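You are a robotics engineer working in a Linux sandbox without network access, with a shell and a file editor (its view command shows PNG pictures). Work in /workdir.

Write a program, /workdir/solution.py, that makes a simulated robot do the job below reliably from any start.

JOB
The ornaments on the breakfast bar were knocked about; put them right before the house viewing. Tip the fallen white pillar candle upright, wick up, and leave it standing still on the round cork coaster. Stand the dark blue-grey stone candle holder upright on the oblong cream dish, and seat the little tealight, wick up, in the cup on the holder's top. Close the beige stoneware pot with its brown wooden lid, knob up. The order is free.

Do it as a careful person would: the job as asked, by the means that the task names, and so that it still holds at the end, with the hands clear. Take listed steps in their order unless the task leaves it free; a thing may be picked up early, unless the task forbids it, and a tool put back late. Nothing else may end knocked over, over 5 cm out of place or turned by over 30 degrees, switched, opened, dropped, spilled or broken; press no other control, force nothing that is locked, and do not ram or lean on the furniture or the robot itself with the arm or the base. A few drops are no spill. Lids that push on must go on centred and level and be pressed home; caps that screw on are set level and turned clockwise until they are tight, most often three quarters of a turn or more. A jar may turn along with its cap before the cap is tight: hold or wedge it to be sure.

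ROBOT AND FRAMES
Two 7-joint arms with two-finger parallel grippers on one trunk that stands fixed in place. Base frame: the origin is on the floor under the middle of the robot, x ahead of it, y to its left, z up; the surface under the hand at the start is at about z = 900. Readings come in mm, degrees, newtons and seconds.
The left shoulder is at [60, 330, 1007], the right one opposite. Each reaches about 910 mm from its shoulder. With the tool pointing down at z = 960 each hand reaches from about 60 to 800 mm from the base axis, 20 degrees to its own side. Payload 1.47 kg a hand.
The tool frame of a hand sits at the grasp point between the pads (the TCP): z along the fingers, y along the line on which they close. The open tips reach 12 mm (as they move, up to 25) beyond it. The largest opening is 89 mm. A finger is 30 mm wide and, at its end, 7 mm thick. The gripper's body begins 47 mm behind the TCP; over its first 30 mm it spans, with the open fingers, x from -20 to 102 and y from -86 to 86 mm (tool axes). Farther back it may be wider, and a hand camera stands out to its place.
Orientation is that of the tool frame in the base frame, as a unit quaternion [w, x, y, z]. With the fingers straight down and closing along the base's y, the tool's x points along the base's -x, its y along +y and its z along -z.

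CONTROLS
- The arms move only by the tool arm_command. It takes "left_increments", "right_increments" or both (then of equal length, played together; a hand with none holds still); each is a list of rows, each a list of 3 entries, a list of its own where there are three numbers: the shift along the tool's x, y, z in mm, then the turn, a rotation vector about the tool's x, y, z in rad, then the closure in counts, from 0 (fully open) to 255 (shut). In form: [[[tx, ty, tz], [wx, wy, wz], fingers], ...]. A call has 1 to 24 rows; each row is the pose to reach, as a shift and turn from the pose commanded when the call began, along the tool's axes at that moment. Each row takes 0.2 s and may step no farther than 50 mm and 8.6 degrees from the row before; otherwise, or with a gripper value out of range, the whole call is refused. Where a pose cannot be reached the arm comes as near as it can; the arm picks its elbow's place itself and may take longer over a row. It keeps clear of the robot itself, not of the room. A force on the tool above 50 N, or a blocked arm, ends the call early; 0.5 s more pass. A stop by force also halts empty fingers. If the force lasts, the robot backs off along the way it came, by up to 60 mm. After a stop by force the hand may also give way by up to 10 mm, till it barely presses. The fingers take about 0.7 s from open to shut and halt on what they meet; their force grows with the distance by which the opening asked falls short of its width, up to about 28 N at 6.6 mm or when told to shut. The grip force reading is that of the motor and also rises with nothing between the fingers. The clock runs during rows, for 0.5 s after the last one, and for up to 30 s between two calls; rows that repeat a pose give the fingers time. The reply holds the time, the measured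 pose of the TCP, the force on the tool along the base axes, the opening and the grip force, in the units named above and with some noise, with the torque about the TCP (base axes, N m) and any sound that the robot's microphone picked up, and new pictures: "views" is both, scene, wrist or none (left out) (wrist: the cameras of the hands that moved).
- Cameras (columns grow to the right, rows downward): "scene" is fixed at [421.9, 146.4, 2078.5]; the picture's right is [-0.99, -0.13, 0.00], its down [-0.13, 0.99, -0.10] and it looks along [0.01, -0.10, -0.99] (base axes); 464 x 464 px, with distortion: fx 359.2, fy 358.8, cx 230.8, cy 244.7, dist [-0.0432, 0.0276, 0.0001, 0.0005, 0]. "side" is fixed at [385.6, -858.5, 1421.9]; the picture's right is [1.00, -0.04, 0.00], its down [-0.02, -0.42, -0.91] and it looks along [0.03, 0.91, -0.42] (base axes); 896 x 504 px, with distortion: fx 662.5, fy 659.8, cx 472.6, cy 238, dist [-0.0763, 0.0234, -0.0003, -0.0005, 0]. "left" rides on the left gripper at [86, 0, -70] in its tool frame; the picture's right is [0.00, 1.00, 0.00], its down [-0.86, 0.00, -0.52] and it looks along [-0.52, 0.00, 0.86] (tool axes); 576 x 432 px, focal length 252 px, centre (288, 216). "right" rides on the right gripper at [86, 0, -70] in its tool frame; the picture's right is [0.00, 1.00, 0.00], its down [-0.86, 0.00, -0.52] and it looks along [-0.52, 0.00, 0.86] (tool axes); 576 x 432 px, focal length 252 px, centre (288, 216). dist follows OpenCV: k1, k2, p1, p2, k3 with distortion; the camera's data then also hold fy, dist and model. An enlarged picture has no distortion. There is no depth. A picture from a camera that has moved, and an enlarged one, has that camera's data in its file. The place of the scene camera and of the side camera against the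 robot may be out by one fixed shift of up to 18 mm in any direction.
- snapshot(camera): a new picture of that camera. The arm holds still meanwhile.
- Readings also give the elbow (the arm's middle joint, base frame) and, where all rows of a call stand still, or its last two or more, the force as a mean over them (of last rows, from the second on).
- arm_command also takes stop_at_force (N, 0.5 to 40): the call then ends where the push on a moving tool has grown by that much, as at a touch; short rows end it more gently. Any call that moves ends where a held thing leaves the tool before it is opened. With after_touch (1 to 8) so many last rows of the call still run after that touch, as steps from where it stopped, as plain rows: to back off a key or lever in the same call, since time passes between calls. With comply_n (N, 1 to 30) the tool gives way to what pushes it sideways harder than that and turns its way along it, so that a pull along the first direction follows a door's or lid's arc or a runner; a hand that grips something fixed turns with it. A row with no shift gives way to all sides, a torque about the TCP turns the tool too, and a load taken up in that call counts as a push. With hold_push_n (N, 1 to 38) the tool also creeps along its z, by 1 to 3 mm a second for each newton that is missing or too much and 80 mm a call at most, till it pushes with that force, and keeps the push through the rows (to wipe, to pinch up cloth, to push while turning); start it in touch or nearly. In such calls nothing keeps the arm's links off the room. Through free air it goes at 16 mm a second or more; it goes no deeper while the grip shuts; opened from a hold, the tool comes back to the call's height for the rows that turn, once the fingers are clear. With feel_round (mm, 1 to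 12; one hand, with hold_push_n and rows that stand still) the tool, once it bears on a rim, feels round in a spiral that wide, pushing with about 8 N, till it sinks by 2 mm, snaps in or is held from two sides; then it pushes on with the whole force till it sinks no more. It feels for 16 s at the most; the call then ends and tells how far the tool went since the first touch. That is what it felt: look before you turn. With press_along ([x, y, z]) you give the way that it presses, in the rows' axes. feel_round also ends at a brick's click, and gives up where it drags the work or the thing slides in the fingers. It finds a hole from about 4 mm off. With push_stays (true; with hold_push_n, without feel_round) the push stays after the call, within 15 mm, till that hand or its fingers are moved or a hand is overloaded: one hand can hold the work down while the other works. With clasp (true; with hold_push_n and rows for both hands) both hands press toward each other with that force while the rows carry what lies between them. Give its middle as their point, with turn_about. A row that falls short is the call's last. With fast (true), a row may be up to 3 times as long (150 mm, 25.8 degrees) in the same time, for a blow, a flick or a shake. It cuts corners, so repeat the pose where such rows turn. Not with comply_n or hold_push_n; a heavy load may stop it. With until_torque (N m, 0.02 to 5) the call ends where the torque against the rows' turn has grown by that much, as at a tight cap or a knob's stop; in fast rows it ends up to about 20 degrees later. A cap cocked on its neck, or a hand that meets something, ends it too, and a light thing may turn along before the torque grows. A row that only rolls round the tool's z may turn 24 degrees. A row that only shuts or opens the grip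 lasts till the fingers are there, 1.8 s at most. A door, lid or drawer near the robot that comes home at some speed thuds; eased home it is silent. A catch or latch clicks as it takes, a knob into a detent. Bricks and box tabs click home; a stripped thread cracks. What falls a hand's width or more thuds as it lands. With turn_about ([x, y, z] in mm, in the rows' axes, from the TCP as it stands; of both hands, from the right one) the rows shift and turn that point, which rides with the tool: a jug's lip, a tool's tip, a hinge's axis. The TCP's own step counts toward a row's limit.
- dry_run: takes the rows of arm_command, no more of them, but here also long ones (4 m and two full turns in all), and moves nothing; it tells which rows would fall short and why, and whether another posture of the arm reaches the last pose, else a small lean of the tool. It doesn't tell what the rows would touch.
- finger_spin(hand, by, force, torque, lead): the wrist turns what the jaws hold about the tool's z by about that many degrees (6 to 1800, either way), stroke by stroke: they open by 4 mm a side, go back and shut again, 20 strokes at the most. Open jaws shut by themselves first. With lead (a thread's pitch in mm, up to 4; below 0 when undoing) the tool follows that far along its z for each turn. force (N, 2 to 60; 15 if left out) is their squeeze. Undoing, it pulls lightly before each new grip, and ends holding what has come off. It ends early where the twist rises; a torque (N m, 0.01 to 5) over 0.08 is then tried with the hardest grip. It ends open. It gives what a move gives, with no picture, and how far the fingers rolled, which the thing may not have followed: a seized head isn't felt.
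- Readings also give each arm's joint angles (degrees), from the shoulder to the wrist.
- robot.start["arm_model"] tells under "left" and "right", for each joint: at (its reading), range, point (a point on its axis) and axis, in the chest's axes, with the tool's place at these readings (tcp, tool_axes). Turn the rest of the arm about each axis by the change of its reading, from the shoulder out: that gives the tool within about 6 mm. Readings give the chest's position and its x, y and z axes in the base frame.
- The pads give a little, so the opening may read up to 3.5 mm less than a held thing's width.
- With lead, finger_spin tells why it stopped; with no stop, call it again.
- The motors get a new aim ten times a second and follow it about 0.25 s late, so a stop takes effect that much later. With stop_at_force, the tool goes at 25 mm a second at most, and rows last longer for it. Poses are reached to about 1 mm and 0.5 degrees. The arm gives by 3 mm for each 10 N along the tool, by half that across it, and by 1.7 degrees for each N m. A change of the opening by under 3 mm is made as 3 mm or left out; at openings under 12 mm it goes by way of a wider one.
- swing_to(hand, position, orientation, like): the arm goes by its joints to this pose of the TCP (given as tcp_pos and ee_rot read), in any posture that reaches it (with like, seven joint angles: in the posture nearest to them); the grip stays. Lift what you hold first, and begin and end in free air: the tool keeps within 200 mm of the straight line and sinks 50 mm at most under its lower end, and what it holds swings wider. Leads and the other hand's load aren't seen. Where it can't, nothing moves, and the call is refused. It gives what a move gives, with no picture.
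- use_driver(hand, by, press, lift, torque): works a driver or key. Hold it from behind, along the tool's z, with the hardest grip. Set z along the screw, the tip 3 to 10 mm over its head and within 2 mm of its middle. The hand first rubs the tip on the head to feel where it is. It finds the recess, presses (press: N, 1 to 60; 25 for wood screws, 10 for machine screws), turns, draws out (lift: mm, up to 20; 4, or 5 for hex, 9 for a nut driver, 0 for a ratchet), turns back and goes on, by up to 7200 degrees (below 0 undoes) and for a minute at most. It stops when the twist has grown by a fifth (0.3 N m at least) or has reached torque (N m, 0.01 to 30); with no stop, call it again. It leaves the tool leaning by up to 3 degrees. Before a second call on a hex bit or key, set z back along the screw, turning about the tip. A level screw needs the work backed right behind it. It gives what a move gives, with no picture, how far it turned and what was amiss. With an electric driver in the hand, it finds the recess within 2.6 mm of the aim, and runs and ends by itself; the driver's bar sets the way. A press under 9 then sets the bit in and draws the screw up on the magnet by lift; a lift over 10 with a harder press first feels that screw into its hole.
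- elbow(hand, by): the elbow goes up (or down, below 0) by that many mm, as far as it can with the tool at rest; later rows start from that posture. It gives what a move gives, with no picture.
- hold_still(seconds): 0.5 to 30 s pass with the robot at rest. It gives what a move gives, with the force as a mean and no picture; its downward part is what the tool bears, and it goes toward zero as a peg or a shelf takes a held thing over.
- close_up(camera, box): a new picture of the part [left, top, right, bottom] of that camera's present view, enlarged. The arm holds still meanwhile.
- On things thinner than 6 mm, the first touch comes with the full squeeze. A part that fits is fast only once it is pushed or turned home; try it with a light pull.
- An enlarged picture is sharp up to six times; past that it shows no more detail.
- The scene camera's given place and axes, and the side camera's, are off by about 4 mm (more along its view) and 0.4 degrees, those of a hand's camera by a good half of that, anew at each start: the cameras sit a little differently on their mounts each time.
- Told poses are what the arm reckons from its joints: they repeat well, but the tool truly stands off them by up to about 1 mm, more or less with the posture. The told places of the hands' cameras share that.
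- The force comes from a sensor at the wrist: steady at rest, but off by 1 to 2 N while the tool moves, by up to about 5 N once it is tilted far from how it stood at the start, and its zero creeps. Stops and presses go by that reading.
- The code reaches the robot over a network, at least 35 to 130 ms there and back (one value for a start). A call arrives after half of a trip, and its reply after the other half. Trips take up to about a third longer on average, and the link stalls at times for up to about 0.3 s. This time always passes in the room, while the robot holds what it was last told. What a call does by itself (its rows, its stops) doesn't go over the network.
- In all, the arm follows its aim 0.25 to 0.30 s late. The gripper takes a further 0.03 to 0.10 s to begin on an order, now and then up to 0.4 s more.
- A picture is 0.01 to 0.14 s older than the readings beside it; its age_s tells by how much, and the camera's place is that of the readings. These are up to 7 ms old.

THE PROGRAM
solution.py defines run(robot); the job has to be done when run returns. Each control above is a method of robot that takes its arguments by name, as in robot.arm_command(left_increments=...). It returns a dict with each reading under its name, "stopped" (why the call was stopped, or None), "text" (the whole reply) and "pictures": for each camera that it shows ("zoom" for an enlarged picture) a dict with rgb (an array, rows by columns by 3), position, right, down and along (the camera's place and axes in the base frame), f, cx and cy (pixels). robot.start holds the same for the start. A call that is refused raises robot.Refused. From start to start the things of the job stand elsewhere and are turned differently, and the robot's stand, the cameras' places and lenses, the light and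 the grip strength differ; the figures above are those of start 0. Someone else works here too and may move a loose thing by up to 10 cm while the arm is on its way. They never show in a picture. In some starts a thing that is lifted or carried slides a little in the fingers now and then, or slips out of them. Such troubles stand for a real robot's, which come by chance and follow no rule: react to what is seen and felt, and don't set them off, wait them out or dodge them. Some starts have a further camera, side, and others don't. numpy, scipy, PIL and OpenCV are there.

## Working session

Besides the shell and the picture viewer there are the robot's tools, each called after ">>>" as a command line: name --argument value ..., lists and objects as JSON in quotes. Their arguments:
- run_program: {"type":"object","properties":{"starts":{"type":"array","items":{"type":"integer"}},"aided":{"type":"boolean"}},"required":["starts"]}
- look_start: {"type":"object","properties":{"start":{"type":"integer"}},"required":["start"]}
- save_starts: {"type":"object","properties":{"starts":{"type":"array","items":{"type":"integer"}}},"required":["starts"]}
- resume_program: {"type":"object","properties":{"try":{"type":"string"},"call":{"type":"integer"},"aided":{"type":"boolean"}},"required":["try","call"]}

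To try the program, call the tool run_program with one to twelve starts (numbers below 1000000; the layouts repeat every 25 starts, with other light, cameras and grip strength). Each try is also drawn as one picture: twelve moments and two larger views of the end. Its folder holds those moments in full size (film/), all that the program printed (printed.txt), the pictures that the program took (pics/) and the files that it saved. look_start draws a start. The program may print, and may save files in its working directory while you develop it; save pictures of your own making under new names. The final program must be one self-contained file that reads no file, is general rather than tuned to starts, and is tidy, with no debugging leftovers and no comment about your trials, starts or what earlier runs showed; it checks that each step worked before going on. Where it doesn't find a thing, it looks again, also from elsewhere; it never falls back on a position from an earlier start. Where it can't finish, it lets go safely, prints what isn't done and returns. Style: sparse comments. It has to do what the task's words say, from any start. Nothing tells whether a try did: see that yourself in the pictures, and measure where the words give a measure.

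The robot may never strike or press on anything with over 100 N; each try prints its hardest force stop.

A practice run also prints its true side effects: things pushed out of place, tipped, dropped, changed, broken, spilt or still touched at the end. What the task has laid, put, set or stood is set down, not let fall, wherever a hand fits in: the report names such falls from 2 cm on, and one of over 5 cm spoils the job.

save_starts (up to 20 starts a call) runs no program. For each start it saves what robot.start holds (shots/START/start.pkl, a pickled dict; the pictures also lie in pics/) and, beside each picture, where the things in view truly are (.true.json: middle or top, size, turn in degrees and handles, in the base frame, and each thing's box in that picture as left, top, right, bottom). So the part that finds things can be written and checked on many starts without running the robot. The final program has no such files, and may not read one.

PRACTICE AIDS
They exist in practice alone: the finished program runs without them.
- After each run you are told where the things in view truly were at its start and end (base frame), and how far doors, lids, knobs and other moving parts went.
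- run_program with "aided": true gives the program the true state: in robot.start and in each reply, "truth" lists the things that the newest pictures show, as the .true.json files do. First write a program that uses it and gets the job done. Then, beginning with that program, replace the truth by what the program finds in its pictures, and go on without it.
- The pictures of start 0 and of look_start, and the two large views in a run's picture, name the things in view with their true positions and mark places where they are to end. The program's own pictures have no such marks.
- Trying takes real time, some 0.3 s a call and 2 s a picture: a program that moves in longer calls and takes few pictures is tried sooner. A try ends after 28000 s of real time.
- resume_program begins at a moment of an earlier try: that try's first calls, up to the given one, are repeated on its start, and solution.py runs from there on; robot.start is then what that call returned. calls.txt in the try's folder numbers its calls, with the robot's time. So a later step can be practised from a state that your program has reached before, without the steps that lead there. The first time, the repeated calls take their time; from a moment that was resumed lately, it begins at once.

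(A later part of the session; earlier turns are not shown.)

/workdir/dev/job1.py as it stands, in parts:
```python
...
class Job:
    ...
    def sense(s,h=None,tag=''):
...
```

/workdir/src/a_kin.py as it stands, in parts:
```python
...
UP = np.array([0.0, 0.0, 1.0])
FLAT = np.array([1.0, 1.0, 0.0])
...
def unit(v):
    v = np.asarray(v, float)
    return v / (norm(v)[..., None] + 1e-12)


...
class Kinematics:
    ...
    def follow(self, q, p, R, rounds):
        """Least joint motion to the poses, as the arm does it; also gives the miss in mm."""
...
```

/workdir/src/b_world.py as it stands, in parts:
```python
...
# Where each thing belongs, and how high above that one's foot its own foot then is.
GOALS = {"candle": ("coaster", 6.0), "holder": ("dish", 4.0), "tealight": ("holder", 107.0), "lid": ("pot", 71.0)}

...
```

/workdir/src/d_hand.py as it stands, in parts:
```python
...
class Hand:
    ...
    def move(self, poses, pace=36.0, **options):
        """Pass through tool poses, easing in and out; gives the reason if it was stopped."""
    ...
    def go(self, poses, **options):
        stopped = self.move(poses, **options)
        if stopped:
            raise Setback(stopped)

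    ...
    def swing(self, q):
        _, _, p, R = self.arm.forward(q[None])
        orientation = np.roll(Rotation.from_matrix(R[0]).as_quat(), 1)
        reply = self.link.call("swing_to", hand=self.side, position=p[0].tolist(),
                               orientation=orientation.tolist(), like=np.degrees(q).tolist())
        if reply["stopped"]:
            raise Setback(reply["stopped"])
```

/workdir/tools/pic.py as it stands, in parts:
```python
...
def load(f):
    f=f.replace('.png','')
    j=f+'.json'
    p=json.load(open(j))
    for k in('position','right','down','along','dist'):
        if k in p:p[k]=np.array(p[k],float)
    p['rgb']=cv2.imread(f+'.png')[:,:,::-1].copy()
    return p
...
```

```bash
cd /workdir && cat dev/aided.py dev/job1.py; cat tools/pic.py tools/mont.py tools/tab.py
```

```text
NAMES={'pillar candle':'candle','coaster':'coaster','stone candle holder':'holder','butter dish':'dish','tealight':'tealight','wooden lid':'lid','stoneware pot':'pot'}
def from_truth(t):
    n=NAMES[t['name']]; tilt=np.radians(t['tilt'])
    ax=heading(np.radians(89.))*np.sin(tilt)+UP*np.cos(tilt)
    th=Thing(n,np.array(t['centre']),ax,np.radians(t['yaw']-(22 if n=='holder' else 0)))
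    th.foot=th.foot-ax*th.height/2
    if n=='pot': th.foot[2]+=.5
    if n=='tealight': th.foot[2]+=.5
    return th
def fake_clutter(h):
    L=[((84,82),72,0,176),((74,-59),52,0,226),((66,-48),85,226,378),((36,652),45,0,95),((46,792),45,0,95)]
    h=h.copy()
    def f(P):
        g=[]
        for o,r,a,b in L:
            out=norm(P[...,:2]-h[:2]-o)-r; over=np.maximum(900+a-P[...,2],P[...,2]-900-b)
            g.append(np.hypot(np.maximum(out,0),np.maximum(over,0))+np.minimum(np.maximum(out,over),0))
        return np.min(g,0)
    return f

np.set_printoptions(precision=1,suppress=True,linewidth=200)
PARK=np.radians([-45,-30,0,96,0,114,-47])
class Job:
    def __init__(s,robot):
        s.link=Link(robot); s.world=World()
        s.hands=[Hand(s.link,side,s.world) for side in('left','right')]
        s.held=None; s.raw={}
        s.sense(); s.world.clutter=fake_clutter(s.world.things['holder'].foot)
    def sense(s,h=None,tag=''):
        r=s.link.call('dry_run',left_increments=[[[0,0,0],[0,0,0],0]])
        for t in r['truth']:
            if t['name'] in NAMES:
                th=from_truth(t); old=s.world.things.get(th.name)
                s.raw[th.name]=t
                if th.name==s.held:
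                    rel=(np.array(t['centre'])-h.p)@h.R
                    print('     held',th.name,'rel',rel,'tilt',t['tilt'],'z',t['centre'][2])
                    continue
                if old is not None and norm(old.middle-th.middle)>3: print('  !!',tag,th.name,'moved',old.middle,'->',th.middle,'tilt',t['tilt'])
                s.world.things[th.name]=th
        if h: print('  ',tag,'t',s.link.readings['t'],h.p,'w',h.width,h.reading('grasp_force'),'F',h.reading('force'))
    def transfer(s,name):
        W=s.world; onto,hh=GOALS[name]
        thing=W.things[name]; spot=W.things[onto].at(hh); style=style_of(thing)
        plans=[(h.planner.pick(thing,spot,onto),h) for h in s.hands]
        (c,p,R,q),h=min(plans,key=lambda a:a[0][0])
        print(name,h.side,'cost %.2f'%c,'yaw %.0f tilt %.0f'%(np.degrees(bearing(R[:,0])),np.degrees(np.arcsin(R[2,0]))))
        for o in s.hands:
            if o is not h and norm(o.q-PARK)>.3: o.swing(PARK)
        h.fingers(style.opening)
        pre=p-STAND_OFF*R[:,2]
        qh=h.arm.follow(q[None],pre+UP*70-40*unit((pre-h.arm.shoulder)*FLAT),R,6)[0][0]
        h.swing(qh); s.sense(h,'hover')
        h.go([(pre,R)]); s.sense(h,'pre')
        if norm(W.things[name].middle-thing.middle)>8: raise Setback('moved')
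        h.go([(p,R)],pace=15); s.sense(h,'at')
        if norm(W.things[name].middle-thing.middle)>8: 
            h.go([(pre,R)]); raise Setback('moved')
        h.fingers(style.width-12); s.held=name; s.sense(h,'shut')
        try:
            spot=W.things[onto].at(hh)
            cc,turn,m=h.planner.carry(thing,spot,onto,h.q[None],h.p[None],h.R[None],style.width,style.withdraw)
            route=Route(W,thing,spot,h.p,h.R,turn[0],m[0],style.withdraw)
            h.go(route.lift(),pace=20); s.sense(h,'lifted')
            tr=route.travel(); k=len(tr)//3
            for part in (tr[:k],tr[k:2*k],tr[2*k:]):
                h.go(part,pace=30); s.sense(h,'travel')
            pass
            pl,Rl=route.landing()[:2]
            spot=W.things[onto].at(hh)
            pl=pl+(spot-np.array(s.raw[name]['centre']))*FLAT
            h.go([(pl*FLAT+UP*h.p[2],Rl)]); s.sense(h,'over')
            h.go([(pl+UP*(22 if name=='tealight' else 10),Rl)])
            st=h.move([(pl-UP*8,Rl)],pace=4,stop_at_force=4); print('   down',st,'rest',h.p-pl); s.sense(h,'down')
        except Setback as e:
            print('  SETBACK',e); s.held=None; s.link.call('hold_still',seconds=2); s.sense(h,'after'); print(s.raw[name]); s.link.call('snapshot',camera='scene')
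            h.fingers(style.opening); h.go([(h.p+UP*80,h.R)]); raise
        s.held=None; W.things[name]=Thing(name,spot)
        h.fingers(style.width+14); h.go([(h.p-STAND_OFF*h.R[:,2],h.R)],pace=20); h.go([(h.p+UP*70,h.R)]); s.sense(h,'left')
        print('  result',s.raw[name]['centre'],s.raw[name]['tilt'],'spot',spot)
        pass
def run(robot):
    j=Job(robot)
    for name in('candle','lid','holder','tealight'):
        for k in range(3):
            try: j.transfer(name); break
            except Setback as e:
                print('retry',e); j.sense()
                if name!='candle' and not j.world.things[name].upright: break
    for h in j.hands: h.swing(PARK)
    print('.\n'*1500)
import json, cv2, numpy as np, os, glob
def load(f):
    f=f.replace('.png','')
    j=f+'.json'
    p=json.load(open(j))
    for k in('position','right','down','along','dist'):
        if k in p:p[k]=np.array(p[k],float)
    p['rgb']=cv2.imread(f+'.png')[:,:,::-1].copy()
    return p
def proj(p,X):
    d=np.asarray(X,float)-p['position']; z=d@p['along']
    x,y=d@p['right']/z,d@p['down']/z
    if 'dist' in p:
        k1,k2,p1,p2,k3=p['dist']; r=x*x+y*y; g=1+k1*r+k2*r*r
        x,y=x*g+2*p1*x*y+p2*(r+2*x*x),y*g+p1*(r+2*y*y)+2*p2*x*y
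    return np.stack([p['cx']+p['f']*x,p['cy']+p.get('fy',p['f'])*y],-1)
def plane(p,O,a,b,ra,rb,s=4,grid=10):
    A,Bv=np.meshgrid(np.arange(ra[0],ra[1],1/s),np.arange(rb[1],rb[0],-1/s))
    X=np.array(O,float)+A[...,None]*np.array(a)+Bv[...,None]*np.array(b)
    uv=proj(p,X).astype(np.float32)
    im=cv2.remap(p['rgb'],uv[...,0],uv[...,1],cv2.INTER_CUBIC)[:,:,::-1].copy()
    im=(255*(im/255.)**0.7).astype(np.uint8)
    for x in range(int(np.ceil(ra[0]/grid))*grid,int(ra[1]),grid):
        for y in range(int(np.ceil(rb[0]/grid))*grid,int(rb[1]),grid):
            cv2.circle(im,(int((x-ra[0])*s),int((rb[1]-y)*s)),1,(0,0,255) if x and y else (0,255,0),-1)
        if x%(2*grid)==0:cv2.putText(im,str(x),(int((x-ra[0])*s)-8,im.shape[0]-4),0,0.35,(0,255,255),1)
    for y in range(int(np.ceil(rb[0]/grid))*grid,int(rb[1]),grid):
        cv2.putText(im,str(y),(0,int((rb[1]-y)*s)+4),0,0.35,(0,255,255),1)
    return im
def facing(p,O):
    d=np.array(O)-p['position']; a=np.array([d[1],-d[0],0]); return a/np.linalg.norm(a)
import cv2, sys, numpy as np
def mont(files, cols, out, scale=1.0, labels=None):
    ims=[cv2.imread(f) if isinstance(f,str) else f for f in files]
    ims=[cv2.resize(i,None,fx=scale,fy=scale,interpolation=cv2.INTER_AREA if scale<1 else cv2.INTER_CUBIC) for i in ims]
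    h=max(i.shape[0] for i in ims); w=max(i.shape[1] for i in ims)
    rows=(len(ims)+cols-1)//cols
    M=np.zeros((rows*h,cols*w,3),np.uint8)
    for k,i in enumerate(ims):
        y,x=k//cols*h,k%cols*w
        M[y:y+i.shape[0],x:x+i.shape[1]]=i
        l=labels[k] if labels else (files[k][-22:] if isinstance(files[k],str) else str(k))
        cv2.putText(M,l,(x+3,y+14),0,0.45,(0,0,0),3);cv2.putText(M,l,(x+3,y+14),0,0.45,(0,255,255),1)
    cv2.imwrite(out,M)
if __name__=='__main__':
    mont(sys.argv[4:],int(sys.argv[2]),sys.argv[1],float(sys.argv[3]))
import pickle, json, glob, sys, numpy as np
def truth(n):
    d={}
    for f in glob.glob(f'shots/{n}/pics/*.true.json'):
        for t in json.load(open(f))['things']: d[t['name']]=t
    return d
if __name__=='__main__':
  for n in range(40):
    s=pickle.load(open(f'shots/{n}/start.pkl','rb'))
    d=truth(n)
    print(n, 'L',s['left_tcp_pos'],'R',s['right_tcp_pos'],'chest',s['chest position'], [ (c,p['rgb'].shape[:2],np.round(p['position']).tolist()) for c,p in s['pictures'].items() if c in('scene','side')])
    for k,t in sorted(d.items()):
        print('    ',k,t.get('centre',t.get('top')),t['size'],t.get('yaw'),t.get('tilt'),t.get('foot_top_z'))
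```

```bash
cd /workdir && ls runs/007_start3 runs/007_start3/film runs/007_start3/pics; cat runs/007_start3/calls.txt | cut -c1-220 | sed -n 50,70p; head -80 runs/007_start3/printed.txt | cut -c1-200; ls shots/0/pics; cat shots/0/pics/*scene.true.json | head -60
```

```text
runs/007_start3:
calls.txt
film
film.png
pics
printed.txt
solution.py

runs/007_start3/film:
00_0s.png
01_5s.png
02_16s.png
03_22s.png
04_27s.png
05_40s.png
06_45s.png
07_58s.png
08_63s.png
09_71s.png
10_81s.png
11_81s.png

runs/007_start3/pics:
000_left.json
000_left.png
000_right.json
000_right.png
000_scene.json
000_scene.png
000_side.json
000_side.png
50 59.4 s dry_run
51 60.8 s arm_command
52 62.6 s arm_command
53 64.1 s arm_command
54 64.2 s dry_run
55 66.1 s swing_to
56 67.5 s arm_command
57 70.9 s swing_to
58 70.9 s dry_run
59 72.7 s arm_command
60 72.8 s dry_run
61 72.8 s dry_run
62 76.1 s arm_command
63 78.7 s swing_to
64 78.8 s dry_run
65 81.0 s arm_command
66 81.1 s dry_run
67 81.1 s dry_run
candle left cost 0.46 yaw 89 tilt -17
   hover t 10.8 [ 522.6   58.  1098.2] w 89.0 0.1 F [-0.1 -0.2 -0.1]
   pre t 12.5 [ 556.7   37.4 1027.8] w 89.0 0.0 F [ 0.1 -0.1  0. ]
   at t 14.6 [556.6  16.4 961.5] w 89.0 0.1 F [0.2 0.  0.1]
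     held candle rel [-24.5   1.5  23.2] tilt 76 z 947.0
   shut t 16.5 [557.   16.2 962.1] w 65.9 26.1 F [ 0.7 -0.4  0.5]
     held candle rel [-23.2  -0.2  25.4] tilt 71 z 1010.0
   lifted t 18.4 [ 556.7   16.5 1027.7] w 64.6 23.7 F [ 0.2 -0.2 -3.8]
     held candle rel [-23.7   0.6  25.3] tilt 53 z 1011.0
   travel t 20.1 [ 535.8   78.  1036.9] w 64.6 22.7 F [ 0.3 -0.2 -4. ]
     held candle rel [-23.2   0.2  25.3] tilt 34 z 1010.0
   travel t 21.9 [ 513.9  137.7 1041.9] w 64.6 23.2 F [ 0.1  0.  -4. ]
     held candle rel [-23.3   0.7  25.4] tilt 3 z 1010.0
   travel t 24.1 [ 471.2  253.7 1043.2] w 64.6 23.9 F [ 0.1  0.1 -3.8]
     held candle rel [-23.3  -0.2  25.6] tilt 3 z 1009.0
   over t 25.4 [ 471.   252.5 1042.3] w 64.6 23.2 F [ 0.   0.1 -3.8]
   down stopped in row 4 (left hand): the force on the tool changed by as much as was asked; the commanded pose now lies on the row's line, as far along as the tool got rest [-0.3  0.2  5.9]
     held candle rel [-23.3  -0.2  25.7] tilt 3 z 967.0
   down t 28.3 [ 470.1  252.4 1000.4] w 64.6 23.5 F [-0.4  0.3 -2.7]
  !! left candle moved [471.  261.  965.5] -> [471. 265. 965.] tilt 0
   left t 33.1 [ 469.2  192.6 1107.1] w 81.3 0.0 F [ 0.  -0.1 -0.2]
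  result [471.0, 265.0, 965.0] 0 spot [471. 261. 906.]
lid left cost 1.41 yaw -59 tilt 9
   hover t 39.9 [ 516.8 -100.5 1085. ] w 36.5 0.1 F [ 0.  -0.3 -0.1]
   pre t 41.6 [ 546.1 -128.2 1013.7] w 36.5 0.0 F [ 0.  -0.1 -0.2]
   at t 43.7 [ 552.  -137.6  945.4] w 35.8 0.1 F [0.  0.1 0.1]
     held lid rel [-7.7  0.4 28.6] tilt 0 z 916.0
   shut t 45.2 [ 551.9 -137.6  945.5] w 18.9 27.9 F [ 0.  -0.1  0. ]
     held lid rel [-7.9  0.5 29. ] tilt 0 z 938.0
   lifted t 46.8 [ 551.  -137.7  967.9] w 18.9 27.7 F [ 0.1 -0.2 -0.6]
     held lid rel [-7.8  0.7 28.8] tilt 0 z 951.0
   travel t 49.5 [463.2  57.5 980.7] w 18.9 27.5 F [-0.2 -0.3 -0.5]
     held lid rel [-7.5  0.3 28.5] tilt 0 z 1061.0
   travel t 52.4 [ 373.7  251.5 1090.3] w 18.9 28.4 F [ 0.1  0.  -0.7]
     held lid rel [-7.5 -0.4 28.6] tilt 0 z 1011.0
   travel t 55.0 [ 285.1  446.2 1040.4] w 18.9 27.9 F [ 0.1 -0.2 -0.6]
     held lid rel [-8.2 -0.2 29.2] tilt 0 z 1010.0
   over t 56.3 [ 283.6  446.8 1040.1] w 18.9 27.8 F [ 0.2  0.  -0.5]
   down stopped in row 6 (left hand): the force on the tool changed by as much as was asked; the commanded pose now lies on the row's line, as far along as the tool got rest [ 0.5  0.2 -1. ]
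     held lid rel [-8.2 -0.5 28.6] tilt 0 z 986.0
   down t 59.3 [ 284.4  446.6 1015.5] w 18.9 28.2 F [-0.1 -0.1  0.1]
   left t 64.1 [ 279.2  455.3 1155.1] w 32.0 0.0 F [ 0.1  0.1 -0.2]
  result [283.0, 450.0, 986.0] 0 spot [283. 449. 971.]
holder right cost 1.32 yaw 0 tilt 65
   hover t 70.9 [ 571.5 -368.3 1105.5] w 81.9 0.0 F [0.1 0.7 0.8]
  !! pre holder moved [ 684. -372.  962.] -> [ 628. -327.  934.] tilt 90
   pre t 72.7 [ 612.  -372.1 1035.6] w 81.9 0.0 F [-0.4  0.9  0.1]
retry moved
tealight right cost 3.59 yaw 51 tilt 24
  !! hover candle moved [471. 265. 965.] -> [394. 352. 964.] tilt 8
  !! hover coaster moved [471. 261. 903.] -> [434. 302. 903.] tilt 1
  !! hover tealight moved [397.  362.  908.5] -> [371.  412.  908.5] tilt 0
   hover t 78.7 [ 360.   301.1 1068.3] w 54.1 0.0 F [-0.2  0.5  0.4]
  !! pre candle moved [394. 352. 964.] -> [407. 367. 961.] tilt 7
  !! pre coaster moved [434. 302. 903.] -> [440. 306. 907.] tilt 5
   pre t 81.0 [ 376.7  339.2 1020.2] w 60.2 21.5 F [-1.7 -3.8 22.2]
retry moved
Traceback (most recent call last):
  File "solution.py", line 532, in run
    try: j.transfer(name); break
         ~~~~~~~~~~^^^^^^
  File "solution.py", line 493, in transfer
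    print(name,h.side,'cost %.2f'%c,'yaw %.0f tilt %.0f'%(np.degrees(bearing(R[:,0])),np.degrees(np.arcsin(R[2,0]))))
                                                                             ~^^^^^
TypeError: 'NoneType' object is not subscriptable
000_left.json
000_left.png
000_left.true.json
000_right.json
000_right.png
000_right.true.json
000_scene.json
000_scene.png
000_scene.true.json
000_side.json
000_side.png
000_side.true.json
{"time_s": 0.0, "things": [{"name": "pillar candle", "centre": [556.0, 55.0, 934.0], "size": [68.0, 68.0, 119.0], "yaw": -2.0, "tilt": 90, "foot_top_z": [894.0, 974.0], "box": [176, 231, 202, 271]}, {"name": "coaster", "centre": [458.0, 213.0, 903.0], "size": [100.0, 100.0, 6.0], "yaw": 170.0, "tilt": 0, "foot_top_z": [900.0, 906.0], "box": [198, 289, 228, 320]}, {"name": "stone candle holder", "centre": [684.0, -322.0, 962.0], "size": [68.0, 77.0, 124.0], "yaw": -68.0, "tilt": 0, "foot_top_z": [900.0, 1024.0], "box": [153, 113, 181, 148]}, {"name": "butter dish", "centre": [307.0, -149.0, 908.0], "size": [190.0, 120.0, 16.0], "yaw": 74.0, "tilt": 0, "foot_top_z": [900.0, 916.0], "box": [249, 173, 298, 231]}, {"name": "tealight", "centre": [346.0, 290.0, 908.0], "size": [38.0, 38.0, 17.0], "yaw": -75.0, "tilt": 0, "foot_top_z": [900.0, 917.0], "box": [239, 327, 249, 339]}, {"name": "candle holder cup", "top": [684.0, -322.0, 1007.0], "size": [42.0, 42.0], "yaw": -90.0}, {"name": "wooden lid", "centre": [550.0, -85.0, 916.0], "size": [84.0, 84.0, 32.0], "yaw": -89.0, "tilt": 0, "foot_top_z": [900.0, 932.0], "box": [185, 197, 211, 223]}, {"name": "stoneware pot", "centre": [441.0, 467.0, 937.0], "size": [80.0, 80.0, 75.0], "yaw": -152.0, "tilt": 0, "foot_top_z": [900.0, 975.0], "box": [192, 372, 220, 405]}]}
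```

View /workdir/start0/pics/000_side.png

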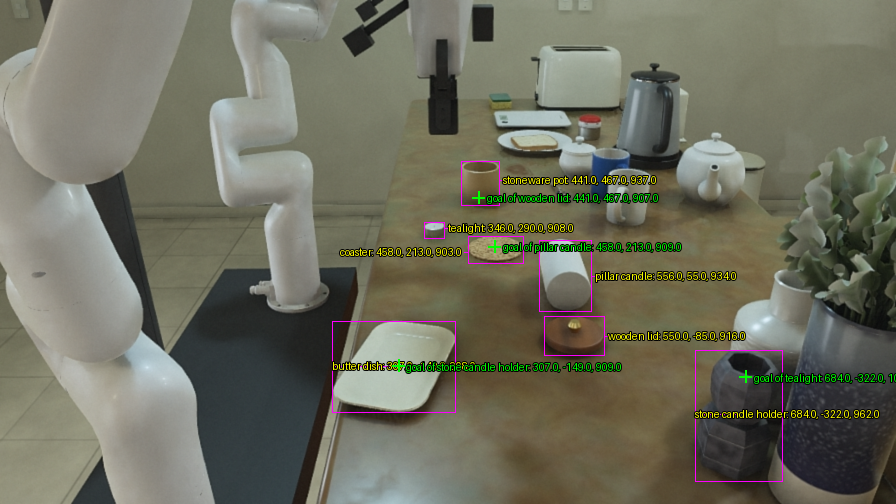

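View /workdir/start0/pics/000_scene.png

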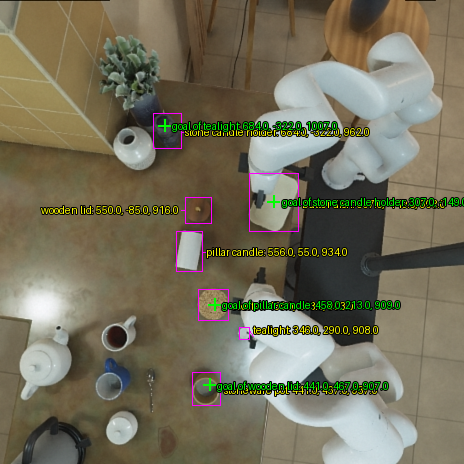

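```bash
cd /workdir && cat > dev/e3.py <<'EOF'

np.set_printoptions(precision=1,suppress=True,linewidth=200)
def run(robot):
    import pickle
    s=pickle.load(open('/workdir/shots/3/start.pkl','rb')) if False else None
    r=robot.hold_still(seconds=0.5)
    def show(r):
        t=[t for t in r['truth'] if t['name']=='stone candle holder']
        print(r['t'],r['right_tcp_pos'],r['right_force'],[(a['centre'],a['tilt'],a['yaw']) for a in t])
    show(r)
    goal=np.array([612,-372.1,1035.6]); p0=np.array(r['right_tcp_pos'])
    for k in range(1,9):
        p=np.array(r['right_tcp_pos']); R=Rotation.from_quat(np.roll(r['right_ee_rot'],-1)).as_matrix()
        d=(p0+(goal-p0)*k/8-p)@R
        r=robot.arm_command(right_increments=[[d.tolist(),[0,0,0],21]],views='both' if k in(2,4,8) else None) if k in (2,4,8) else robot.arm_command(right_increments=[[d.tolist(),[0,0,0],21]])
        show(r)
    for k in range(3): show(robot.hold_still(seconds=0.5))
EOF
cat src/a_kin.py dev/e3.py > solution.py
```

```text
(no output)
```

>>> resume_program --try "007_start3" --call 58 --aided true

```text
start 3: the program ran to its end; ended at 82 s after 12 calls; force stops 0; side effects: candle holder is still touched; picture: runs/008_start3/film.png
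truly, at the start (base frame, mm): pillar candle middle [556.0, -10.0, 948.0], turned -49.0 degrees; coaster middle [471.0, 261.0, 903.0], turned -7.0 degrees; stone candle holder middle [684.0, -372.0, 962.0], turned -68.0 degrees; butter dish middle [500.0, 88.0, 908.0], turned 100.0 degrees; tealight middle [397.0, 362.0, 908.0], turned -39.0 degrees; candle holder cup top [684.0, -372.0, 1007.0], turned -90.0 degrees; wooden lid middle [550.0, -135.0, 916.0], turned -89.0 degrees; stoneware pot middle [283.0, 449.0, 937.0], turned 28.0 degrees
truly, at the end (base frame, mm): pillar candle middle [471.0, 265.0, 965.0], turned -83.0 degrees; coaster middle [471.0, 261.0, 903.0], turned -7.0 degrees; stone candle holder middle [608.0, -312.0, 963.0], turned -73.0 degrees; butter dish middle [500.0, 88.0, 908.0], turned 100.0 degrees; tealight middle [397.0, 362.0, 908.0], turned -39.0 degrees; candle holder cup top [609.0, -312.0, 1008.0], turned -95.0 degrees; wooden lid middle [283.0, 450.0, 986.0], turned -90.0 degrees; stoneware pot middle [283.0, 449.0, 937.0], turned 28.0 degrees; tall vase middle [758.0, -431.0, 1013.0], turned -90.0 degrees; squat vase middle [768.0, -290.0, 988.0], turned -90.0 degrees; leaf bunch middle [750.0, -420.0, 1092.0], turned -90.0 degrees
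72.0 [571.9, -369.1, 1105.3] [-0.2, 0.9, 0.3] [([684.0, -372.0, 962.0], 0, -68.0)]
72.8 [576.8, -369.0, 1097.5] [-0.2, 0.8, 0.5] [([684.0, -372.0, 962.0], 0, -68.0)]
73.6 [582.0, -370.0, 1087.5] [0.1, 0.7, 0.3] [([684.0, -372.0, 962.0], 0, -68.0)]
74.5 [586.9, -370.4, 1078.9] [0.4, 1.1, 0.0] [([684.0, -372.0, 962.0], 0, -68.0)]
75.3 [592.0, -370.2, 1071.1] [0.2, 0.9, 0.4] [([650.0, -344.0, 962.0], 0, -70.0)]
76.2 [596.2, -371.8, 1061.5] [-0.4, 0.7, 0.2] [([608.0, -310.0, 962.0], 0, -73.0)]
77.2 [602.3, -370.8, 1052.9] [0.1, 0.7, 0.5] [([608.0, -310.0, 962.0], 0, -73.0)]
78.0 [607.2, -371.8, 1044.1] [0.0, 0.5, 0.4] [([608.0, -310.0, 962.0], 0, -73.0)]
78.8 [610.6, -371.1, 1036.1] [-1.6, 2.3, 1.9] [([608.0, -311.0, 963.0], 1, -73.0)]
79.9 [610.7, -371.5, 1036.1] [-1.3, 2.2, 1.5] [([608.0, -312.0, 963.0], 1, -73.0)]
81.0 [610.7, -371.5, 1036.1] [-1.2, 2.1, 1.7] [([608.0, -312.0, 963.0], 1, -73.0)]
82.1 [610.7, -371.5, 1036.1] [-1.2, 2.3, 1.7] [([608.0, -312.0, 963.0], 1, -73.0)]
```

```bash
cd /workdir && sed -i 's/"holder": ("dish", 4.0)/"holder": ("dish", 6.0)/; s/"lid": ("pot", 71.0)/"lid": ("pot", 70.0)/' src/b_world.py && python3 - <<'EOF'
s=open('dev/job1.py').read()
s=s.replace("    print('.\\n'*1500)\n","")
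s=s.replace("PARK=np","_log=open('log.txt','w')\ndef print(*a): _log.write(' '.join(map(str,a))+'\\n'); _log.flush()\nPARK=np",1)
s=s.replace("        print(name,h.side,'cost","        if p is None: print('NOPLAN',name); return\n        print(name,h.side,'cost")
s=s.replace("h.swing(qh); s.sense(h,'hover')","qq=h.arm.follow(qh[None],(pre*FLAT+UP*1230-90*unit((pre-h.arm.shoulder)*FLAT)),R,8)[0][0]; h.swing(qq); h.go([(pre+UP*70-40*unit((pre-h.arm.shoulder)*FLAT),R)]); s.sense(h,'hover')")
s=s.replace("h.go([(h.p+UP*70,h.R)]); s.sense(h,'left')","h.go([(h.p*FLAT+UP*1200,h.R)]); s.sense(h,'left')")
s=s.replace("h.go([(pre,R)]); s.sense(h,'pre')","h.go([(pre,R)],stop_at_force=4); s.sense(h,'pre')")
s=s.replace("h.go([(p,R)],pace=15)","h.go([(p,R)],pace=15,stop_at_force=4)")
s=s.replace("print('retry',e); j.sense()","print('retry',e); j.sense(); [h.move([(h.p*FLAT+UP*1200,h.R)]) for h in j.hands if h.p[2]<1190]")
open('dev/job1.py','w').write(s)
EOF
cat src/a_kin.py src/b_world.py src/c_plan.py src/d_hand.py dev/aided.py dev/job1.py > solution.py; tail -22 solution.py
```

```text
            pl,Rl=route.landing()[:2]
            spot=W.things[onto].at(hh)
            pl=pl+(spot-np.array(s.raw[name]['centre']))*FLAT
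            h.go([(pl*FLAT+UP*h.p[2],Rl)]); s.sense(h,'over')
            h.go([(pl+UP*(22 if name=='tealight' else 10),Rl)])
            st=h.move([(pl-UP*8,Rl)],pace=4,stop_at_force=4); print('   down',st,'rest',h.p-pl); s.sense(h,'down')
        except Setback as e:
            print('  SETBACK',e); s.held=None; s.link.call('hold_still',seconds=2); s.sense(h,'after'); print(s.raw[name]); s.link.call('snapshot',camera='scene')
            h.fingers(style.opening); h.go([(h.p+UP*80,h.R)]); raise
        s.held=None; W.things[name]=Thing(name,spot)
        h.fingers(style.width+14); h.go([(h.p-STAND_OFF*h.R[:,2],h.R)],pace=20); h.go([(h.p*FLAT+UP*1200,h.R)]); s.sense(h,'left')
        print('  result',s.raw[name]['centre'],s.raw[name]['tilt'],'spot',spot)
        pass
def run(robot):
    j=Job(robot)
    for name in('candle','lid','holder','tealight'):
        for k in range(3):
            try: j.transfer(name); break
            except Setback as e:
                print('retry',e); j.sense(); [h.move([(h.p*FLAT+UP*1200,h.R)]) for h in j.hands if h.p[2]<1190]
                if name!='candle' and not j.world.things[name].upright: break
    for h in j.hands: h.swing(PARK)
```

>>> run_program --starts '[9,10,11,12,13,14,15,16,17,18,19,20]' --aided true

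```text
start 9: the program ran to its end; ended at 162 s after 125 calls; force stops 0; side effects: none; picture: runs/009_start9/film.png
truly, at the start (base frame, mm): pillar candle middle [556.0, 56.0, 934.0], turned -2.0 degrees; coaster middle [447.0, 213.0, 903.0], turned -165.0 degrees; stone candle holder middle [684.0, -322.0, 962.0], turned -68.0 degrees; butter dish middle [338.0, -135.0, 908.0], turned -147.0 degrees; tealight middle [612.0, 216.0, 908.0], turned -36.0 degrees; candle holder cup top [684.0, -322.0, 1007.0], turned -90.0 degrees; wooden lid middle [550.0, -85.0, 916.0], turned -89.0 degrees; stoneware pot middle [433.0, 403.0, 937.0], turned 102.0 degrees; leaf bunch middle [750.0, -370.0, 1092.0], turned -90.0 degrees
truly, at the end (base frame, mm): pillar candle middle [446.0, 213.0, 965.0], turned -81.0 degrees; coaster middle [447.0, 213.0, 903.0], turned -165.0 degrees; stone candle holder middle [336.0, -135.0, 968.0], turned -68.0 degrees; butter dish middle [338.0, -135.0, 908.0], turned -147.0 degrees; tealight middle [336.0, -135.0, 1022.0], turned -32.0 degrees; candle holder cup top [336.0, -135.0, 1013.0], turned -90.0 degrees; wooden lid middle [433.0, 404.0, 986.0], turned -89.0 degrees; stoneware pot middle [433.0, 403.0, 937.0], turned 102.0 degrees

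start 10: the program ran to its end; ended at 144 s after 114 calls; force stops 0; side effects: none; picture: runs/009_start10/film.png
truly, at the start (base frame, mm): pillar candle middle [556.0, 5.0, 934.0], turned -2.0 degrees; coaster middle [517.0, 287.0, 903.0], turned 173.0 degrees; stone candle holder middle [684.0, -372.0, 962.0], turned -68.0 degrees; butter dish middle [378.0, -73.0, 908.0], turned 90.0 degrees; tealight middle [761.0, 77.0, 908.0], turned 25.0 degrees; candle holder cup top [684.0, -372.0, 1007.0], turned -90.0 degrees; wooden lid middle [550.0, -135.0, 916.0], turned -89.0 degrees; stoneware pot middle [404.0, 369.0, 937.0], turned 179.0 degrees
truly, at the end (base frame, mm): pillar candle middle [517.0, 288.0, 965.0], turned -82.0 degrees; coaster middle [517.0, 287.0, 903.0], turned 173.0 degrees; stone candle holder middle [388.0, -71.0, 968.0], turned -73.0 degrees; butter dish middle [378.0, -73.0, 908.0], turned 90.0 degrees; tealight middle [389.0, -71.0, 1022.0], turned 25.0 degrees; candle holder cup top [388.0, -71.0, 1013.0], turned -95.0 degrees; wooden lid middle [405.0, 369.0, 986.0], turned -89.0 degrees; stoneware pot middle [404.0, 369.0, 937.0], turned 179.0 degrees
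truly, parts that move: kettle switch turns from 0 (shut) to 14 (open) degrees: 0 at the start, 0 to 0 on the way, 0 at the end

start 11: the program ran to its end; ended at 171 s after 132 calls; force stops 0; side effects: none; picture: runs/009_start11/film.png
truly, at the start (base frame, mm): pillar candle middle [635.0, 55.0, 934.0], turned 3.0 degrees; coaster middle [553.0, 447.0, 903.0], turned -179.0 degrees; stone candle holder middle [734.0, -322.0, 962.0], turned -68.0 degrees; butter dish middle [465.0, 88.0, 908.0], turned 168.0 degrees; tealight middle [681.0, 108.0, 908.0], turned 179.0 degrees; candle holder cup top [734.0, -322.0, 1007.0], turned -90.0 degrees; wooden lid middle [600.0, -85.0, 916.0], turned -89.0 degrees; stoneware pot middle [381.0, 360.0, 937.0], turned 116.0 degrees
truly, at the end (base frame, mm): pillar candle middle [553.0, 447.0, 965.0], turned -98.0 degrees; coaster middle [554.0, 447.0, 903.0], turned -180.0 degrees; stone candle holder middle [468.0, 89.0, 968.0], turned -68.0 degrees; butter dish middle [467.0, 88.0, 908.0], turned 168.0 degrees; tealight middle [468.0, 88.0, 1022.0], turned 171.0 degrees; candle holder cup top [468.0, 89.0, 1013.0], turned -90.0 degrees; wooden lid middle [381.0, 359.0, 989.0], turned -90.0 degrees; stoneware pot middle [382.0, 360.0, 937.0], turned 116.0 degrees
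truly, parts that move: kettle switch turns from 0 (shut) to 14 (open) degrees: 0 at the start, 0 to 0 on the way, 0 at the end

start 12: the program ran to its end; ended at 166 s after 125 calls; force stops 0; side effects: none; picture: runs/009_start12/film.png
truly, at the start (base frame, mm): pillar candle middle [606.0, -45.0, 934.0], turned -2.0 degrees; coaster middle [429.0, 405.0, 903.0], turned 83.0 degrees; stone candle holder middle [734.0, -422.0, 962.0], turned -68.0 degrees; butter dish middle [423.0, -170.0, 908.0], turned -128.0 degrees; tealight middle [624.0, 265.0, 908.0], turned 176.0 degrees; candle holder cup top [734.0, -422.0, 1007.0], turned -90.0 degrees; wooden lid middle [600.0, -185.0, 916.0], turned -89.0 degrees; stoneware pot middle [418.0, 123.0, 937.0], turned 83.0 degrees; leaf bunch middle [800.0, -470.0, 1092.0], turned -90.0 degrees
truly, at the end (base frame, mm): pillar candle middle [429.0, 405.0, 965.0], turned -81.0 degrees; coaster middle [429.0, 405.0, 903.0], turned 83.0 degrees; stone candle holder middle [422.0, -170.0, 968.0], turned -91.0 degrees; butter dish middle [423.0, -170.0, 908.0], turned -128.0 degrees; tealight middle [421.0, -170.0, 1022.0], turned 179.0 degrees; candle holder cup top [422.0, -170.0, 1013.0], turned -113.0 degrees; wooden lid middle [418.0, 124.0, 986.0], turned -87.0 degrees; stoneware pot middle [418.0, 123.0, 937.0], turned 83.0 degrees
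truly, parts that move: kettle switch turns from 0 (shut) to 14 (open) degrees: 0 at the start, 0 to 0 on the way, 0 at the end

start 13: the program ran to its end; ended at 152 s after 113 calls; force stops 0; side effects: none; picture: runs/009_start13/film.png
truly, at the start (base frame, mm): pillar candle middle [605.0, 5.0, 934.0], turned -3.0 degrees; coaster middle [539.0, 77.0, 903.0], turned -67.0 degrees; stone candle holder middle [734.0, -372.0, 962.0], turned -68.0 degrees; butter dish middle [366.0, -105.0, 908.0], turned -71.0 degrees; tealight middle [652.0, -43.0, 908.0], turned -26.0 degrees; candle holder cup top [734.0, -372.0, 1007.0], turned -90.0 degrees; wooden lid middle [600.0, -135.0, 916.0], turned -89.0 degrees; stoneware pot middle [495.0, 338.0, 937.0], turned -74.0 degrees
truly, at the end (base frame, mm): pillar candle middle [540.0, 78.0, 965.0], turned -127.0 degrees; coaster middle [540.0, 76.0, 903.0], turned -67.0 degrees; stone candle holder middle [368.0, -105.0, 968.0], turned -2.0 degrees; butter dish middle [366.0, -105.0, 908.0], turned -71.0 degrees; tealight middle [369.0, -105.0, 1022.0], turned -27.0 degrees; candle holder cup top [368.0, -105.0, 1013.0], turned -24.0 degrees; wooden lid middle [495.0, 338.0, 986.0], turned -89.0 degrees; stoneware pot middle [495.0, 338.0, 937.0], turned -74.0 degrees

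start 14: the program ran to its end; ended at 174 s after 125 calls; force stops 0; side effects: none; picture: runs/009_start14/film.png
truly, at the start (base frame, mm): pillar candle middle [556.0, 5.0, 934.0], turned -2.0 degrees; coaster middle [492.0, 208.0, 903.0], turned -88.0 degrees; stone candle holder middle [684.0, -372.0, 962.0], turned -68.0 degrees; butter dish middle [357.0, -150.0, 908.0], turned -169.0 degrees; tealight middle [671.0, 27.0, 908.0], turned 152.0 degrees; candle holder cup top [684.0, -372.0, 1007.0], turned -90.0 degrees; wooden lid middle [550.0, -135.0, 916.0], turned -89.0 degrees; stoneware pot middle [315.0, 119.0, 937.0], turned 26.0 degrees
truly, at the end (base frame, mm): pillar candle middle [492.0, 209.0, 965.0], turned -81.0 degrees; coaster middle [493.0, 208.0, 903.0], turned -88.0 degrees; stone candle holder middle [357.0, -150.0, 968.0], turned -1.0 degrees; butter dish middle [357.0, -150.0, 908.0], turned -169.0 degrees; tealight middle [358.0, -149.0, 1022.0], turned 152.0 degrees; candle holder cup top [357.0, -150.0, 1013.0], turned -23.0 degrees; wooden lid middle [316.0, 119.0, 986.0], turned -83.0 degrees; stoneware pot middle [315.0, 119.0, 937.0], turned 26.0 degrees

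start 15: the program ran to its end; ended at 151 s after 114 calls; force stops 0; side effects: none; picture: runs/009_start15/film.png
truly, at the start (base frame, mm): pillar candle middle [606.0, 55.0, 934.0], turned -2.0 degrees; coaster middle [610.0, 360.0, 903.0], turned -90.0 degrees; stone candle holder middle [734.0, -322.0, 962.0], turned -68.0 degrees; butter dish middle [415.0, 212.0, 908.0], turned -178.0 degrees; tealight middle [576.0, 270.0, 908.0], turned -22.0 degrees; candle holder cup top [734.0, -322.0, 1007.0], turned -90.0 degrees; wooden lid middle [600.0, -85.0, 916.0], turned -89.0 degrees; stoneware pot middle [447.0, 431.0, 937.0], turned -38.0 degrees
truly, at the end (base frame, mm): pillar candle middle [611.0, 363.0, 965.0], turned -82.0 degrees; coaster middle [610.0, 359.0, 903.0], turned -90.0 degrees; stone candle holder middle [416.0, 212.0, 968.0], turned -46.0 degrees; butter dish middle [415.0, 212.0, 908.0], turned -178.0 degrees; tealight middle [416.0, 211.0, 1022.0], turned -22.0 degrees; candle holder cup top [416.0, 212.0, 1013.0], turned -68.0 degrees; wooden lid middle [448.0, 431.0, 986.0], turned -89.0 degrees; stoneware pot middle [447.0, 431.0, 937.0], turned -38.0 degrees
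truly, parts that move: kettle switch turns from 0 (shut) to 14 (open) degrees: 0 at the start, 0 to 0 on the way, 0 at the end

start 16: the program ran to its end; ended at 155 s after 114 calls; force stops 0; side effects: none; picture: runs/009_start16/film.png
truly, at the start (base frame, mm): pillar candle middle [605.0, 56.0, 946.0], turned 32.0 degrees; coaster middle [550.0, 400.0, 903.0], turned 78.0 degrees; stone candle holder middle [734.0, -322.0, 962.0], turned -68.0 degrees; butter dish middle [635.0, 72.0, 908.0], turned 1.0 degrees; tealight middle [614.0, 198.0, 908.0], turned -22.0 degrees; candle holder cup top [734.0, -322.0, 1007.0], turned -90.0 degrees; wooden lid middle [600.0, -85.0, 916.0], turned -89.0 degrees; stoneware pot middle [420.0, 358.0, 937.0], turned 60.0 degrees
truly, at the end (base frame, mm): pillar candle middle [551.0, 401.0, 965.0], turned -82.0 degrees; coaster middle [550.0, 400.0, 903.0], turned 78.0 degrees; stone candle holder middle [635.0, 72.0, 968.0], turned -68.0 degrees; butter dish middle [635.0, 72.0, 908.0], turned 1.0 degrees; tealight middle [635.0, 71.0, 1022.0], turned -21.0 degrees; candle holder cup top [635.0, 72.0, 1013.0], turned -90.0 degrees; wooden lid middle [421.0, 358.0, 986.0], turned -90.0 degrees; stoneware pot middle [420.0, 358.0, 937.0], turned 60.0 degrees
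truly, parts that move: kettle switch turns from 0 (shut) to 14 (open) degrees: 0 at the start, 0 to 0 on the way, 0 at the end

start 17: the program ran to its end; ended at 209 s after 150 calls; force stops 0; side effects: none; picture: runs/009_start17/film.png
truly, at the start (base frame, mm): pillar candle middle [615.0, -21.0, 947.0], turned -28.0 degrees; coaster middle [545.0, 539.0, 903.0], turned -152.0 degrees; stone candle holder middle [734.0, -372.0, 962.0], turned -68.0 degrees; butter dish middle [632.0, 54.0, 908.0], turned -14.0 degrees; tealight middle [597.0, 319.0, 908.0], turned -47.0 degrees; candle holder cup top [734.0, -372.0, 1007.0], turned -90.0 degrees; wooden lid middle [600.0, -135.0, 916.0], turned -89.0 degrees; stoneware pot middle [363.0, 68.0, 937.0], turned 139.0 degrees
truly, at the end (base frame, mm): pillar candle middle [546.0, 539.0, 965.0], turned -68.0 degrees; coaster middle [545.0, 539.0, 903.0], turned -152.0 degrees; stone candle holder middle [631.0, 54.0, 968.0], turned -73.0 degrees; butter dish middle [632.0, 54.0, 908.0], turned -14.0 degrees; tealight middle [632.0, 54.0, 1022.0], turned -44.0 degrees; candle holder cup top [631.0, 54.0, 1013.0], turned -95.0 degrees; wooden lid middle [363.0, 69.0, 986.0], turned -89.0 degrees; stoneware pot middle [363.0, 68.0, 937.0], turned 139.0 degrees
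truly, parts that move: kettle switch turns from 0 (shut) to 14 (open) degrees: 0 at the start, 0 to 0 on the way, 0 at the end

start 18: the program ran to its end; ended at 167 s after 125 calls; force stops 0; side effects: none; picture: runs/009_start18/film.png
truly, at the start (base frame, mm): pillar candle middle [556.0, -45.0, 934.0], turned -2.0 degrees; coaster middle [471.0, 245.0, 903.0], turned -48.0 degrees; stone candle holder middle [684.0, -422.0, 962.0], turned -68.0 degrees; butter dish middle [336.0, -156.0, 908.0], turned 154.0 degrees; tealight middle [714.0, 15.0, 908.0], turned 43.0 degrees; candle holder cup top [684.0, -422.0, 1007.0], turned -90.0 degrees; wooden lid middle [550.0, -185.0, 916.0], turned -89.0 degrees; stoneware pot middle [519.0, 62.0, 937.0], turned -99.0 degrees
truly, at the end (base frame, mm): pillar candle middle [471.0, 243.0, 965.0], turned -103.0 degrees; coaster middle [472.0, 245.0, 903.0], turned -48.0 degrees; stone candle holder middle [336.0, -156.0, 968.0], turned -136.0 degrees; butter dish middle [336.0, -156.0, 908.0], turned 154.0 degrees; tealight middle [336.0, -156.0, 1022.0], turned 44.0 degrees; candle holder cup top [336.0, -156.0, 1013.0], turned -158.0 degrees; wooden lid middle [519.0, 63.0, 986.0], turned -92.0 degrees; stoneware pot middle [519.0, 62.0, 937.0], turned -99.0 degrees

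start 19: the program ran to its end; ended at 156 s after 114 calls; force stops 0; side effects: none; picture: runs/009_start19/film.png
truly, at the start (base frame, mm): pillar candle middle [556.0, 6.0, 934.0], turned -2.0 degrees; coaster middle [683.0, 110.0, 903.0], turned 2.0 degrees; stone candle holder middle [684.0, -372.0, 962.0], turned -68.0 degrees; butter dish middle [325.0, -183.0, 908.0], turned -72.0 degrees; tealight middle [465.0, 335.0, 908.0], turned 99.0 degrees; candle holder cup top [684.0, -372.0, 1007.0], turned -90.0 degrees; wooden lid middle [550.0, -135.0, 916.0], turned -89.0 degrees; stoneware pot middle [483.0, 147.0, 937.0], turned 166.0 degrees
truly, at the end (base frame, mm): pillar candle middle [683.0, 110.0, 965.0], turned -126.0 degrees; coaster middle [683.0, 109.0, 903.0], turned 2.0 degrees; stone candle holder middle [325.0, -182.0, 968.0], turned -91.0 degrees; butter dish middle [325.0, -183.0, 908.0], turned -72.0 degrees; tealight middle [325.0, -182.0, 1022.0], turned 99.0 degrees; candle holder cup top [325.0, -182.0, 1013.0], turned -113.0 degrees; wooden lid middle [483.0, 147.0, 986.0], turned -89.0 degrees; stoneware pot middle [483.0, 147.0, 937.0], turned 166.0 degrees
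truly, parts that move: kettle switch turns from 0 (shut) to 14 (open) degrees: 0 at the start, 0 to 0 on the way, 0 at the end

start 20: the program ran to its end; ended at 148 s after 114 calls; force stops 0; side effects: none; picture: runs/009_start20/film.png
truly, at the start (base frame, mm): pillar candle middle [556.0, -45.0, 934.0], turned -2.0 degrees; coaster middle [612.0, 69.0, 903.0], turned -92.0 degrees; stone candle holder middle [684.0, -422.0, 962.0], turned -68.0 degrees; butter dish middle [389.0, -98.0, 908.0], turned 115.0 degrees; tealight middle [368.0, 189.0, 908.0], turned 31.0 degrees; candle holder cup top [684.0, -422.0, 1007.0], turned -90.0 degrees; wooden lid middle [550.0, -185.0, 916.0], turned -89.0 degrees; stoneware pot middle [404.0, 356.0, 937.0], turned 166.0 degrees
truly, at the end (base frame, mm): pillar candle middle [612.0, 69.0, 965.0], turned -125.0 degrees; coaster middle [612.0, 68.0, 903.0], turned -92.0 degrees; stone candle holder middle [389.0, -99.0, 968.0], turned -113.0 degrees; butter dish middle [389.0, -98.0, 908.0], turned 115.0 degrees; tealight middle [389.0, -100.0, 1022.0], turned 30.0 degrees; candle holder cup top [389.0, -99.0, 1013.0], turned -135.0 degrees; wooden lid middle [406.0, 357.0, 989.0], turned -89.0 degrees; stoneware pot middle [404.0, 356.0, 937.0], turned 166.0 degrees
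truly, parts that move: kettle switch turns from 0 (shut) to 14 (open) degrees: 0 at the start, 0 to 0 on the way, 0 at the end
```

```bash
cd /workdir && cat > tools/trouble.py <<'EOF'
import sys,re,glob,numpy as np
for d in sys.argv[1:]:
    L=open(d+'/log.txt').read().split('\n'); out=[]; prev=None
    for l in L:
        m=re.search(r'held (\w+) rel \[(.*?)\] tilt (\d+)',l)
        if m:
            v=np.array(m[2].split(),float)
            if prev and prev[0]==m[1] and np.abs(v-prev[1]).max()>2.5: out.append(f'slide {m[1]} {np.round(v-prev[1],1)} tilt {m[3]}')
            prev=(m[1],v)
        elif '!!' in l or 'SETB' in l or 'NOPLAN' in l or ('retry' in l and 'moved' not in l): out.append(re.sub(r'\s+',' ',l)[:130])
        elif 'cost' in l: prev=None; out.append('|'+' '.join(l.split()[:2])+' '+' '.join(l.split()[3::2]))
    print(d[-7:],'; '.join(out))
EOF
python3 tools/trouble.py runs/009_start{9,10,11,12,13,14,15,16,17,18,19,20}
```

```text
_start9 |candle left 0.45 -91 32; |lid left 0.72 -89 0; |holder right 1.32 0 65; |tealight left 0.29 -66 0;  !! at tealight moved [612. 216. 908.5] -> [673. 150. 908.5] tilt 0; |tealight left 0.32 -77 0
start10 |candle left 0.32 -91 32; slide candle [ 1.  -0.5  3.3] tilt 3; |lid left 1.39 -44 9; |holder right 1.32 0 65; slide holder [0.  0.9 4. ] tilt 5; slide holder [-2.9 -0.6  3.3] tilt 8;  !! left holder moved [378. -73. 968.] -> [388. -71. 968.] tilt 0; |tealight left 1.72 -20 16
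start11 |candle left 0.42 -91 32;  SETBACK stopped in row 6 (left hand): the held thing left the tool; the commanded pose is now the measured one;  !! after candle moved [635. 55. 934.] -> [597. 62. 934.] tilt 90; retry stopped in row 6 (left hand): the held thing left the tool; the commanded pose is now the measured one; |candle left 0.39 -91 32; |lid left 1.39 -44 9;  !! left lid moved [381. 360. 986.] -> [381. 359. 989.] tilt 4; |holder right 1.32 0 65; |tealight left 0.47 -0 0
start12 |candle left 0.39 -91 32; |lid right 0.68 -29 0;  !! at lid moved [ 600. -185. 916.] -> [ 662. -185. 916.] tilt 0; |lid right 0.69 -27 0; |holder right 1.38 0 65; |tealight left 0.80 -64 8
start13 |candle left 0.52 -91 32; |lid left 1.66 -44 9; |holder right 1.41 0 65; |tealight right 0.40 -41 0
start14 |candle left 0.46 -91 32; |lid right 0.67 61 0;  !! at lid moved [ 550. -135. 916.] -> [549. -74. 916.] tilt 0; |lid right 0.67 66 0; |holder right 1.41 0 65; |tealight left 0.84 -28 8
start15 |candle left 0.40 -91 32;  !! left candle moved [610. 360. 965.5] -> [611. 363. 965.] tilt 0; |lid left 1.40 -44 9; |holder right 1.35 0 65; |tealight left 0.37 -67 0; slide tealight [ 0.5 -0.1  4. ] tilt 0
start16 |candle left 0.26 -91 38; |lid left 1.40 -44 9; |holder right 1.32 0 65; |tealight left 0.80 -7 8
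start17 |candle left 0.46 -91 19; |lid right 0.67 1 0; |holder right 1.38 0 65;  SETBACK stopped in row 6 (right hand): the held thing left the tool; the commanded pose is now the measured one;  !! after holder moved [ 734. -372. 962.] -> [ 731. -373. 962.] tilt 0; retry stopped in row 6 (right hand): the held thing left the tool; the commanded pose is now the measured one; |holder right 0.91 -4 65;  SETBACK stopped in row 8 (right hand): the held thing left the tool; the commanded pose is now the measured one;  !! after holder moved [ 731. -373. 962.] -> [ 674. -371. 962.] tilt 0; retry stopped in row 8 (right hand): the held thing left the tool; the commanded pose is now the measured one; |holder right 0.28 41 45; |tealight left 0.80 -17 8
start18 |candle left 1.61 -91 18; |lid right 0.68 16 0;  !! at lid moved [ 550. -185. 916.] -> [ 515. -250. 916.] tilt 0; |lid right 0.68 73 0; |holder right 1.47 0 65; |tealight left 1.58 -32 16
start19 |candle left 0.53 -91 32; |lid right 1.36 46 9; |holder right 1.35 0 65; |tealight left 0.30 -81 0
start20 |candle left 0.54 -91 32; |lid left 1.67 -44 9;  !! left lid moved [404. 356. 986.] -> [406. 357. 989.] tilt 5; |holder right 1.35 0 65; |tealight left 0.31 -74 0
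```

```bash
cd /workdir
python3 tools/mont.py dev/m1.png 3 1.0 shots/{1,3,7}/pics/000_left.png shots/{1,3,7}/pics/000_right.png; cat shots/1/pics/000_left.json
```

```text
{"position": [294.2, 90.7, 1274.4], "right": [-0.0012, 1.0, -0.0013], "down": [0.8554, 0.0017, 0.5181], "along": [0.5181, -0.0005, -0.8554], "f": 252.1, "cx": 288.0, "cy": 216.0, "age_s": 0.042}
```

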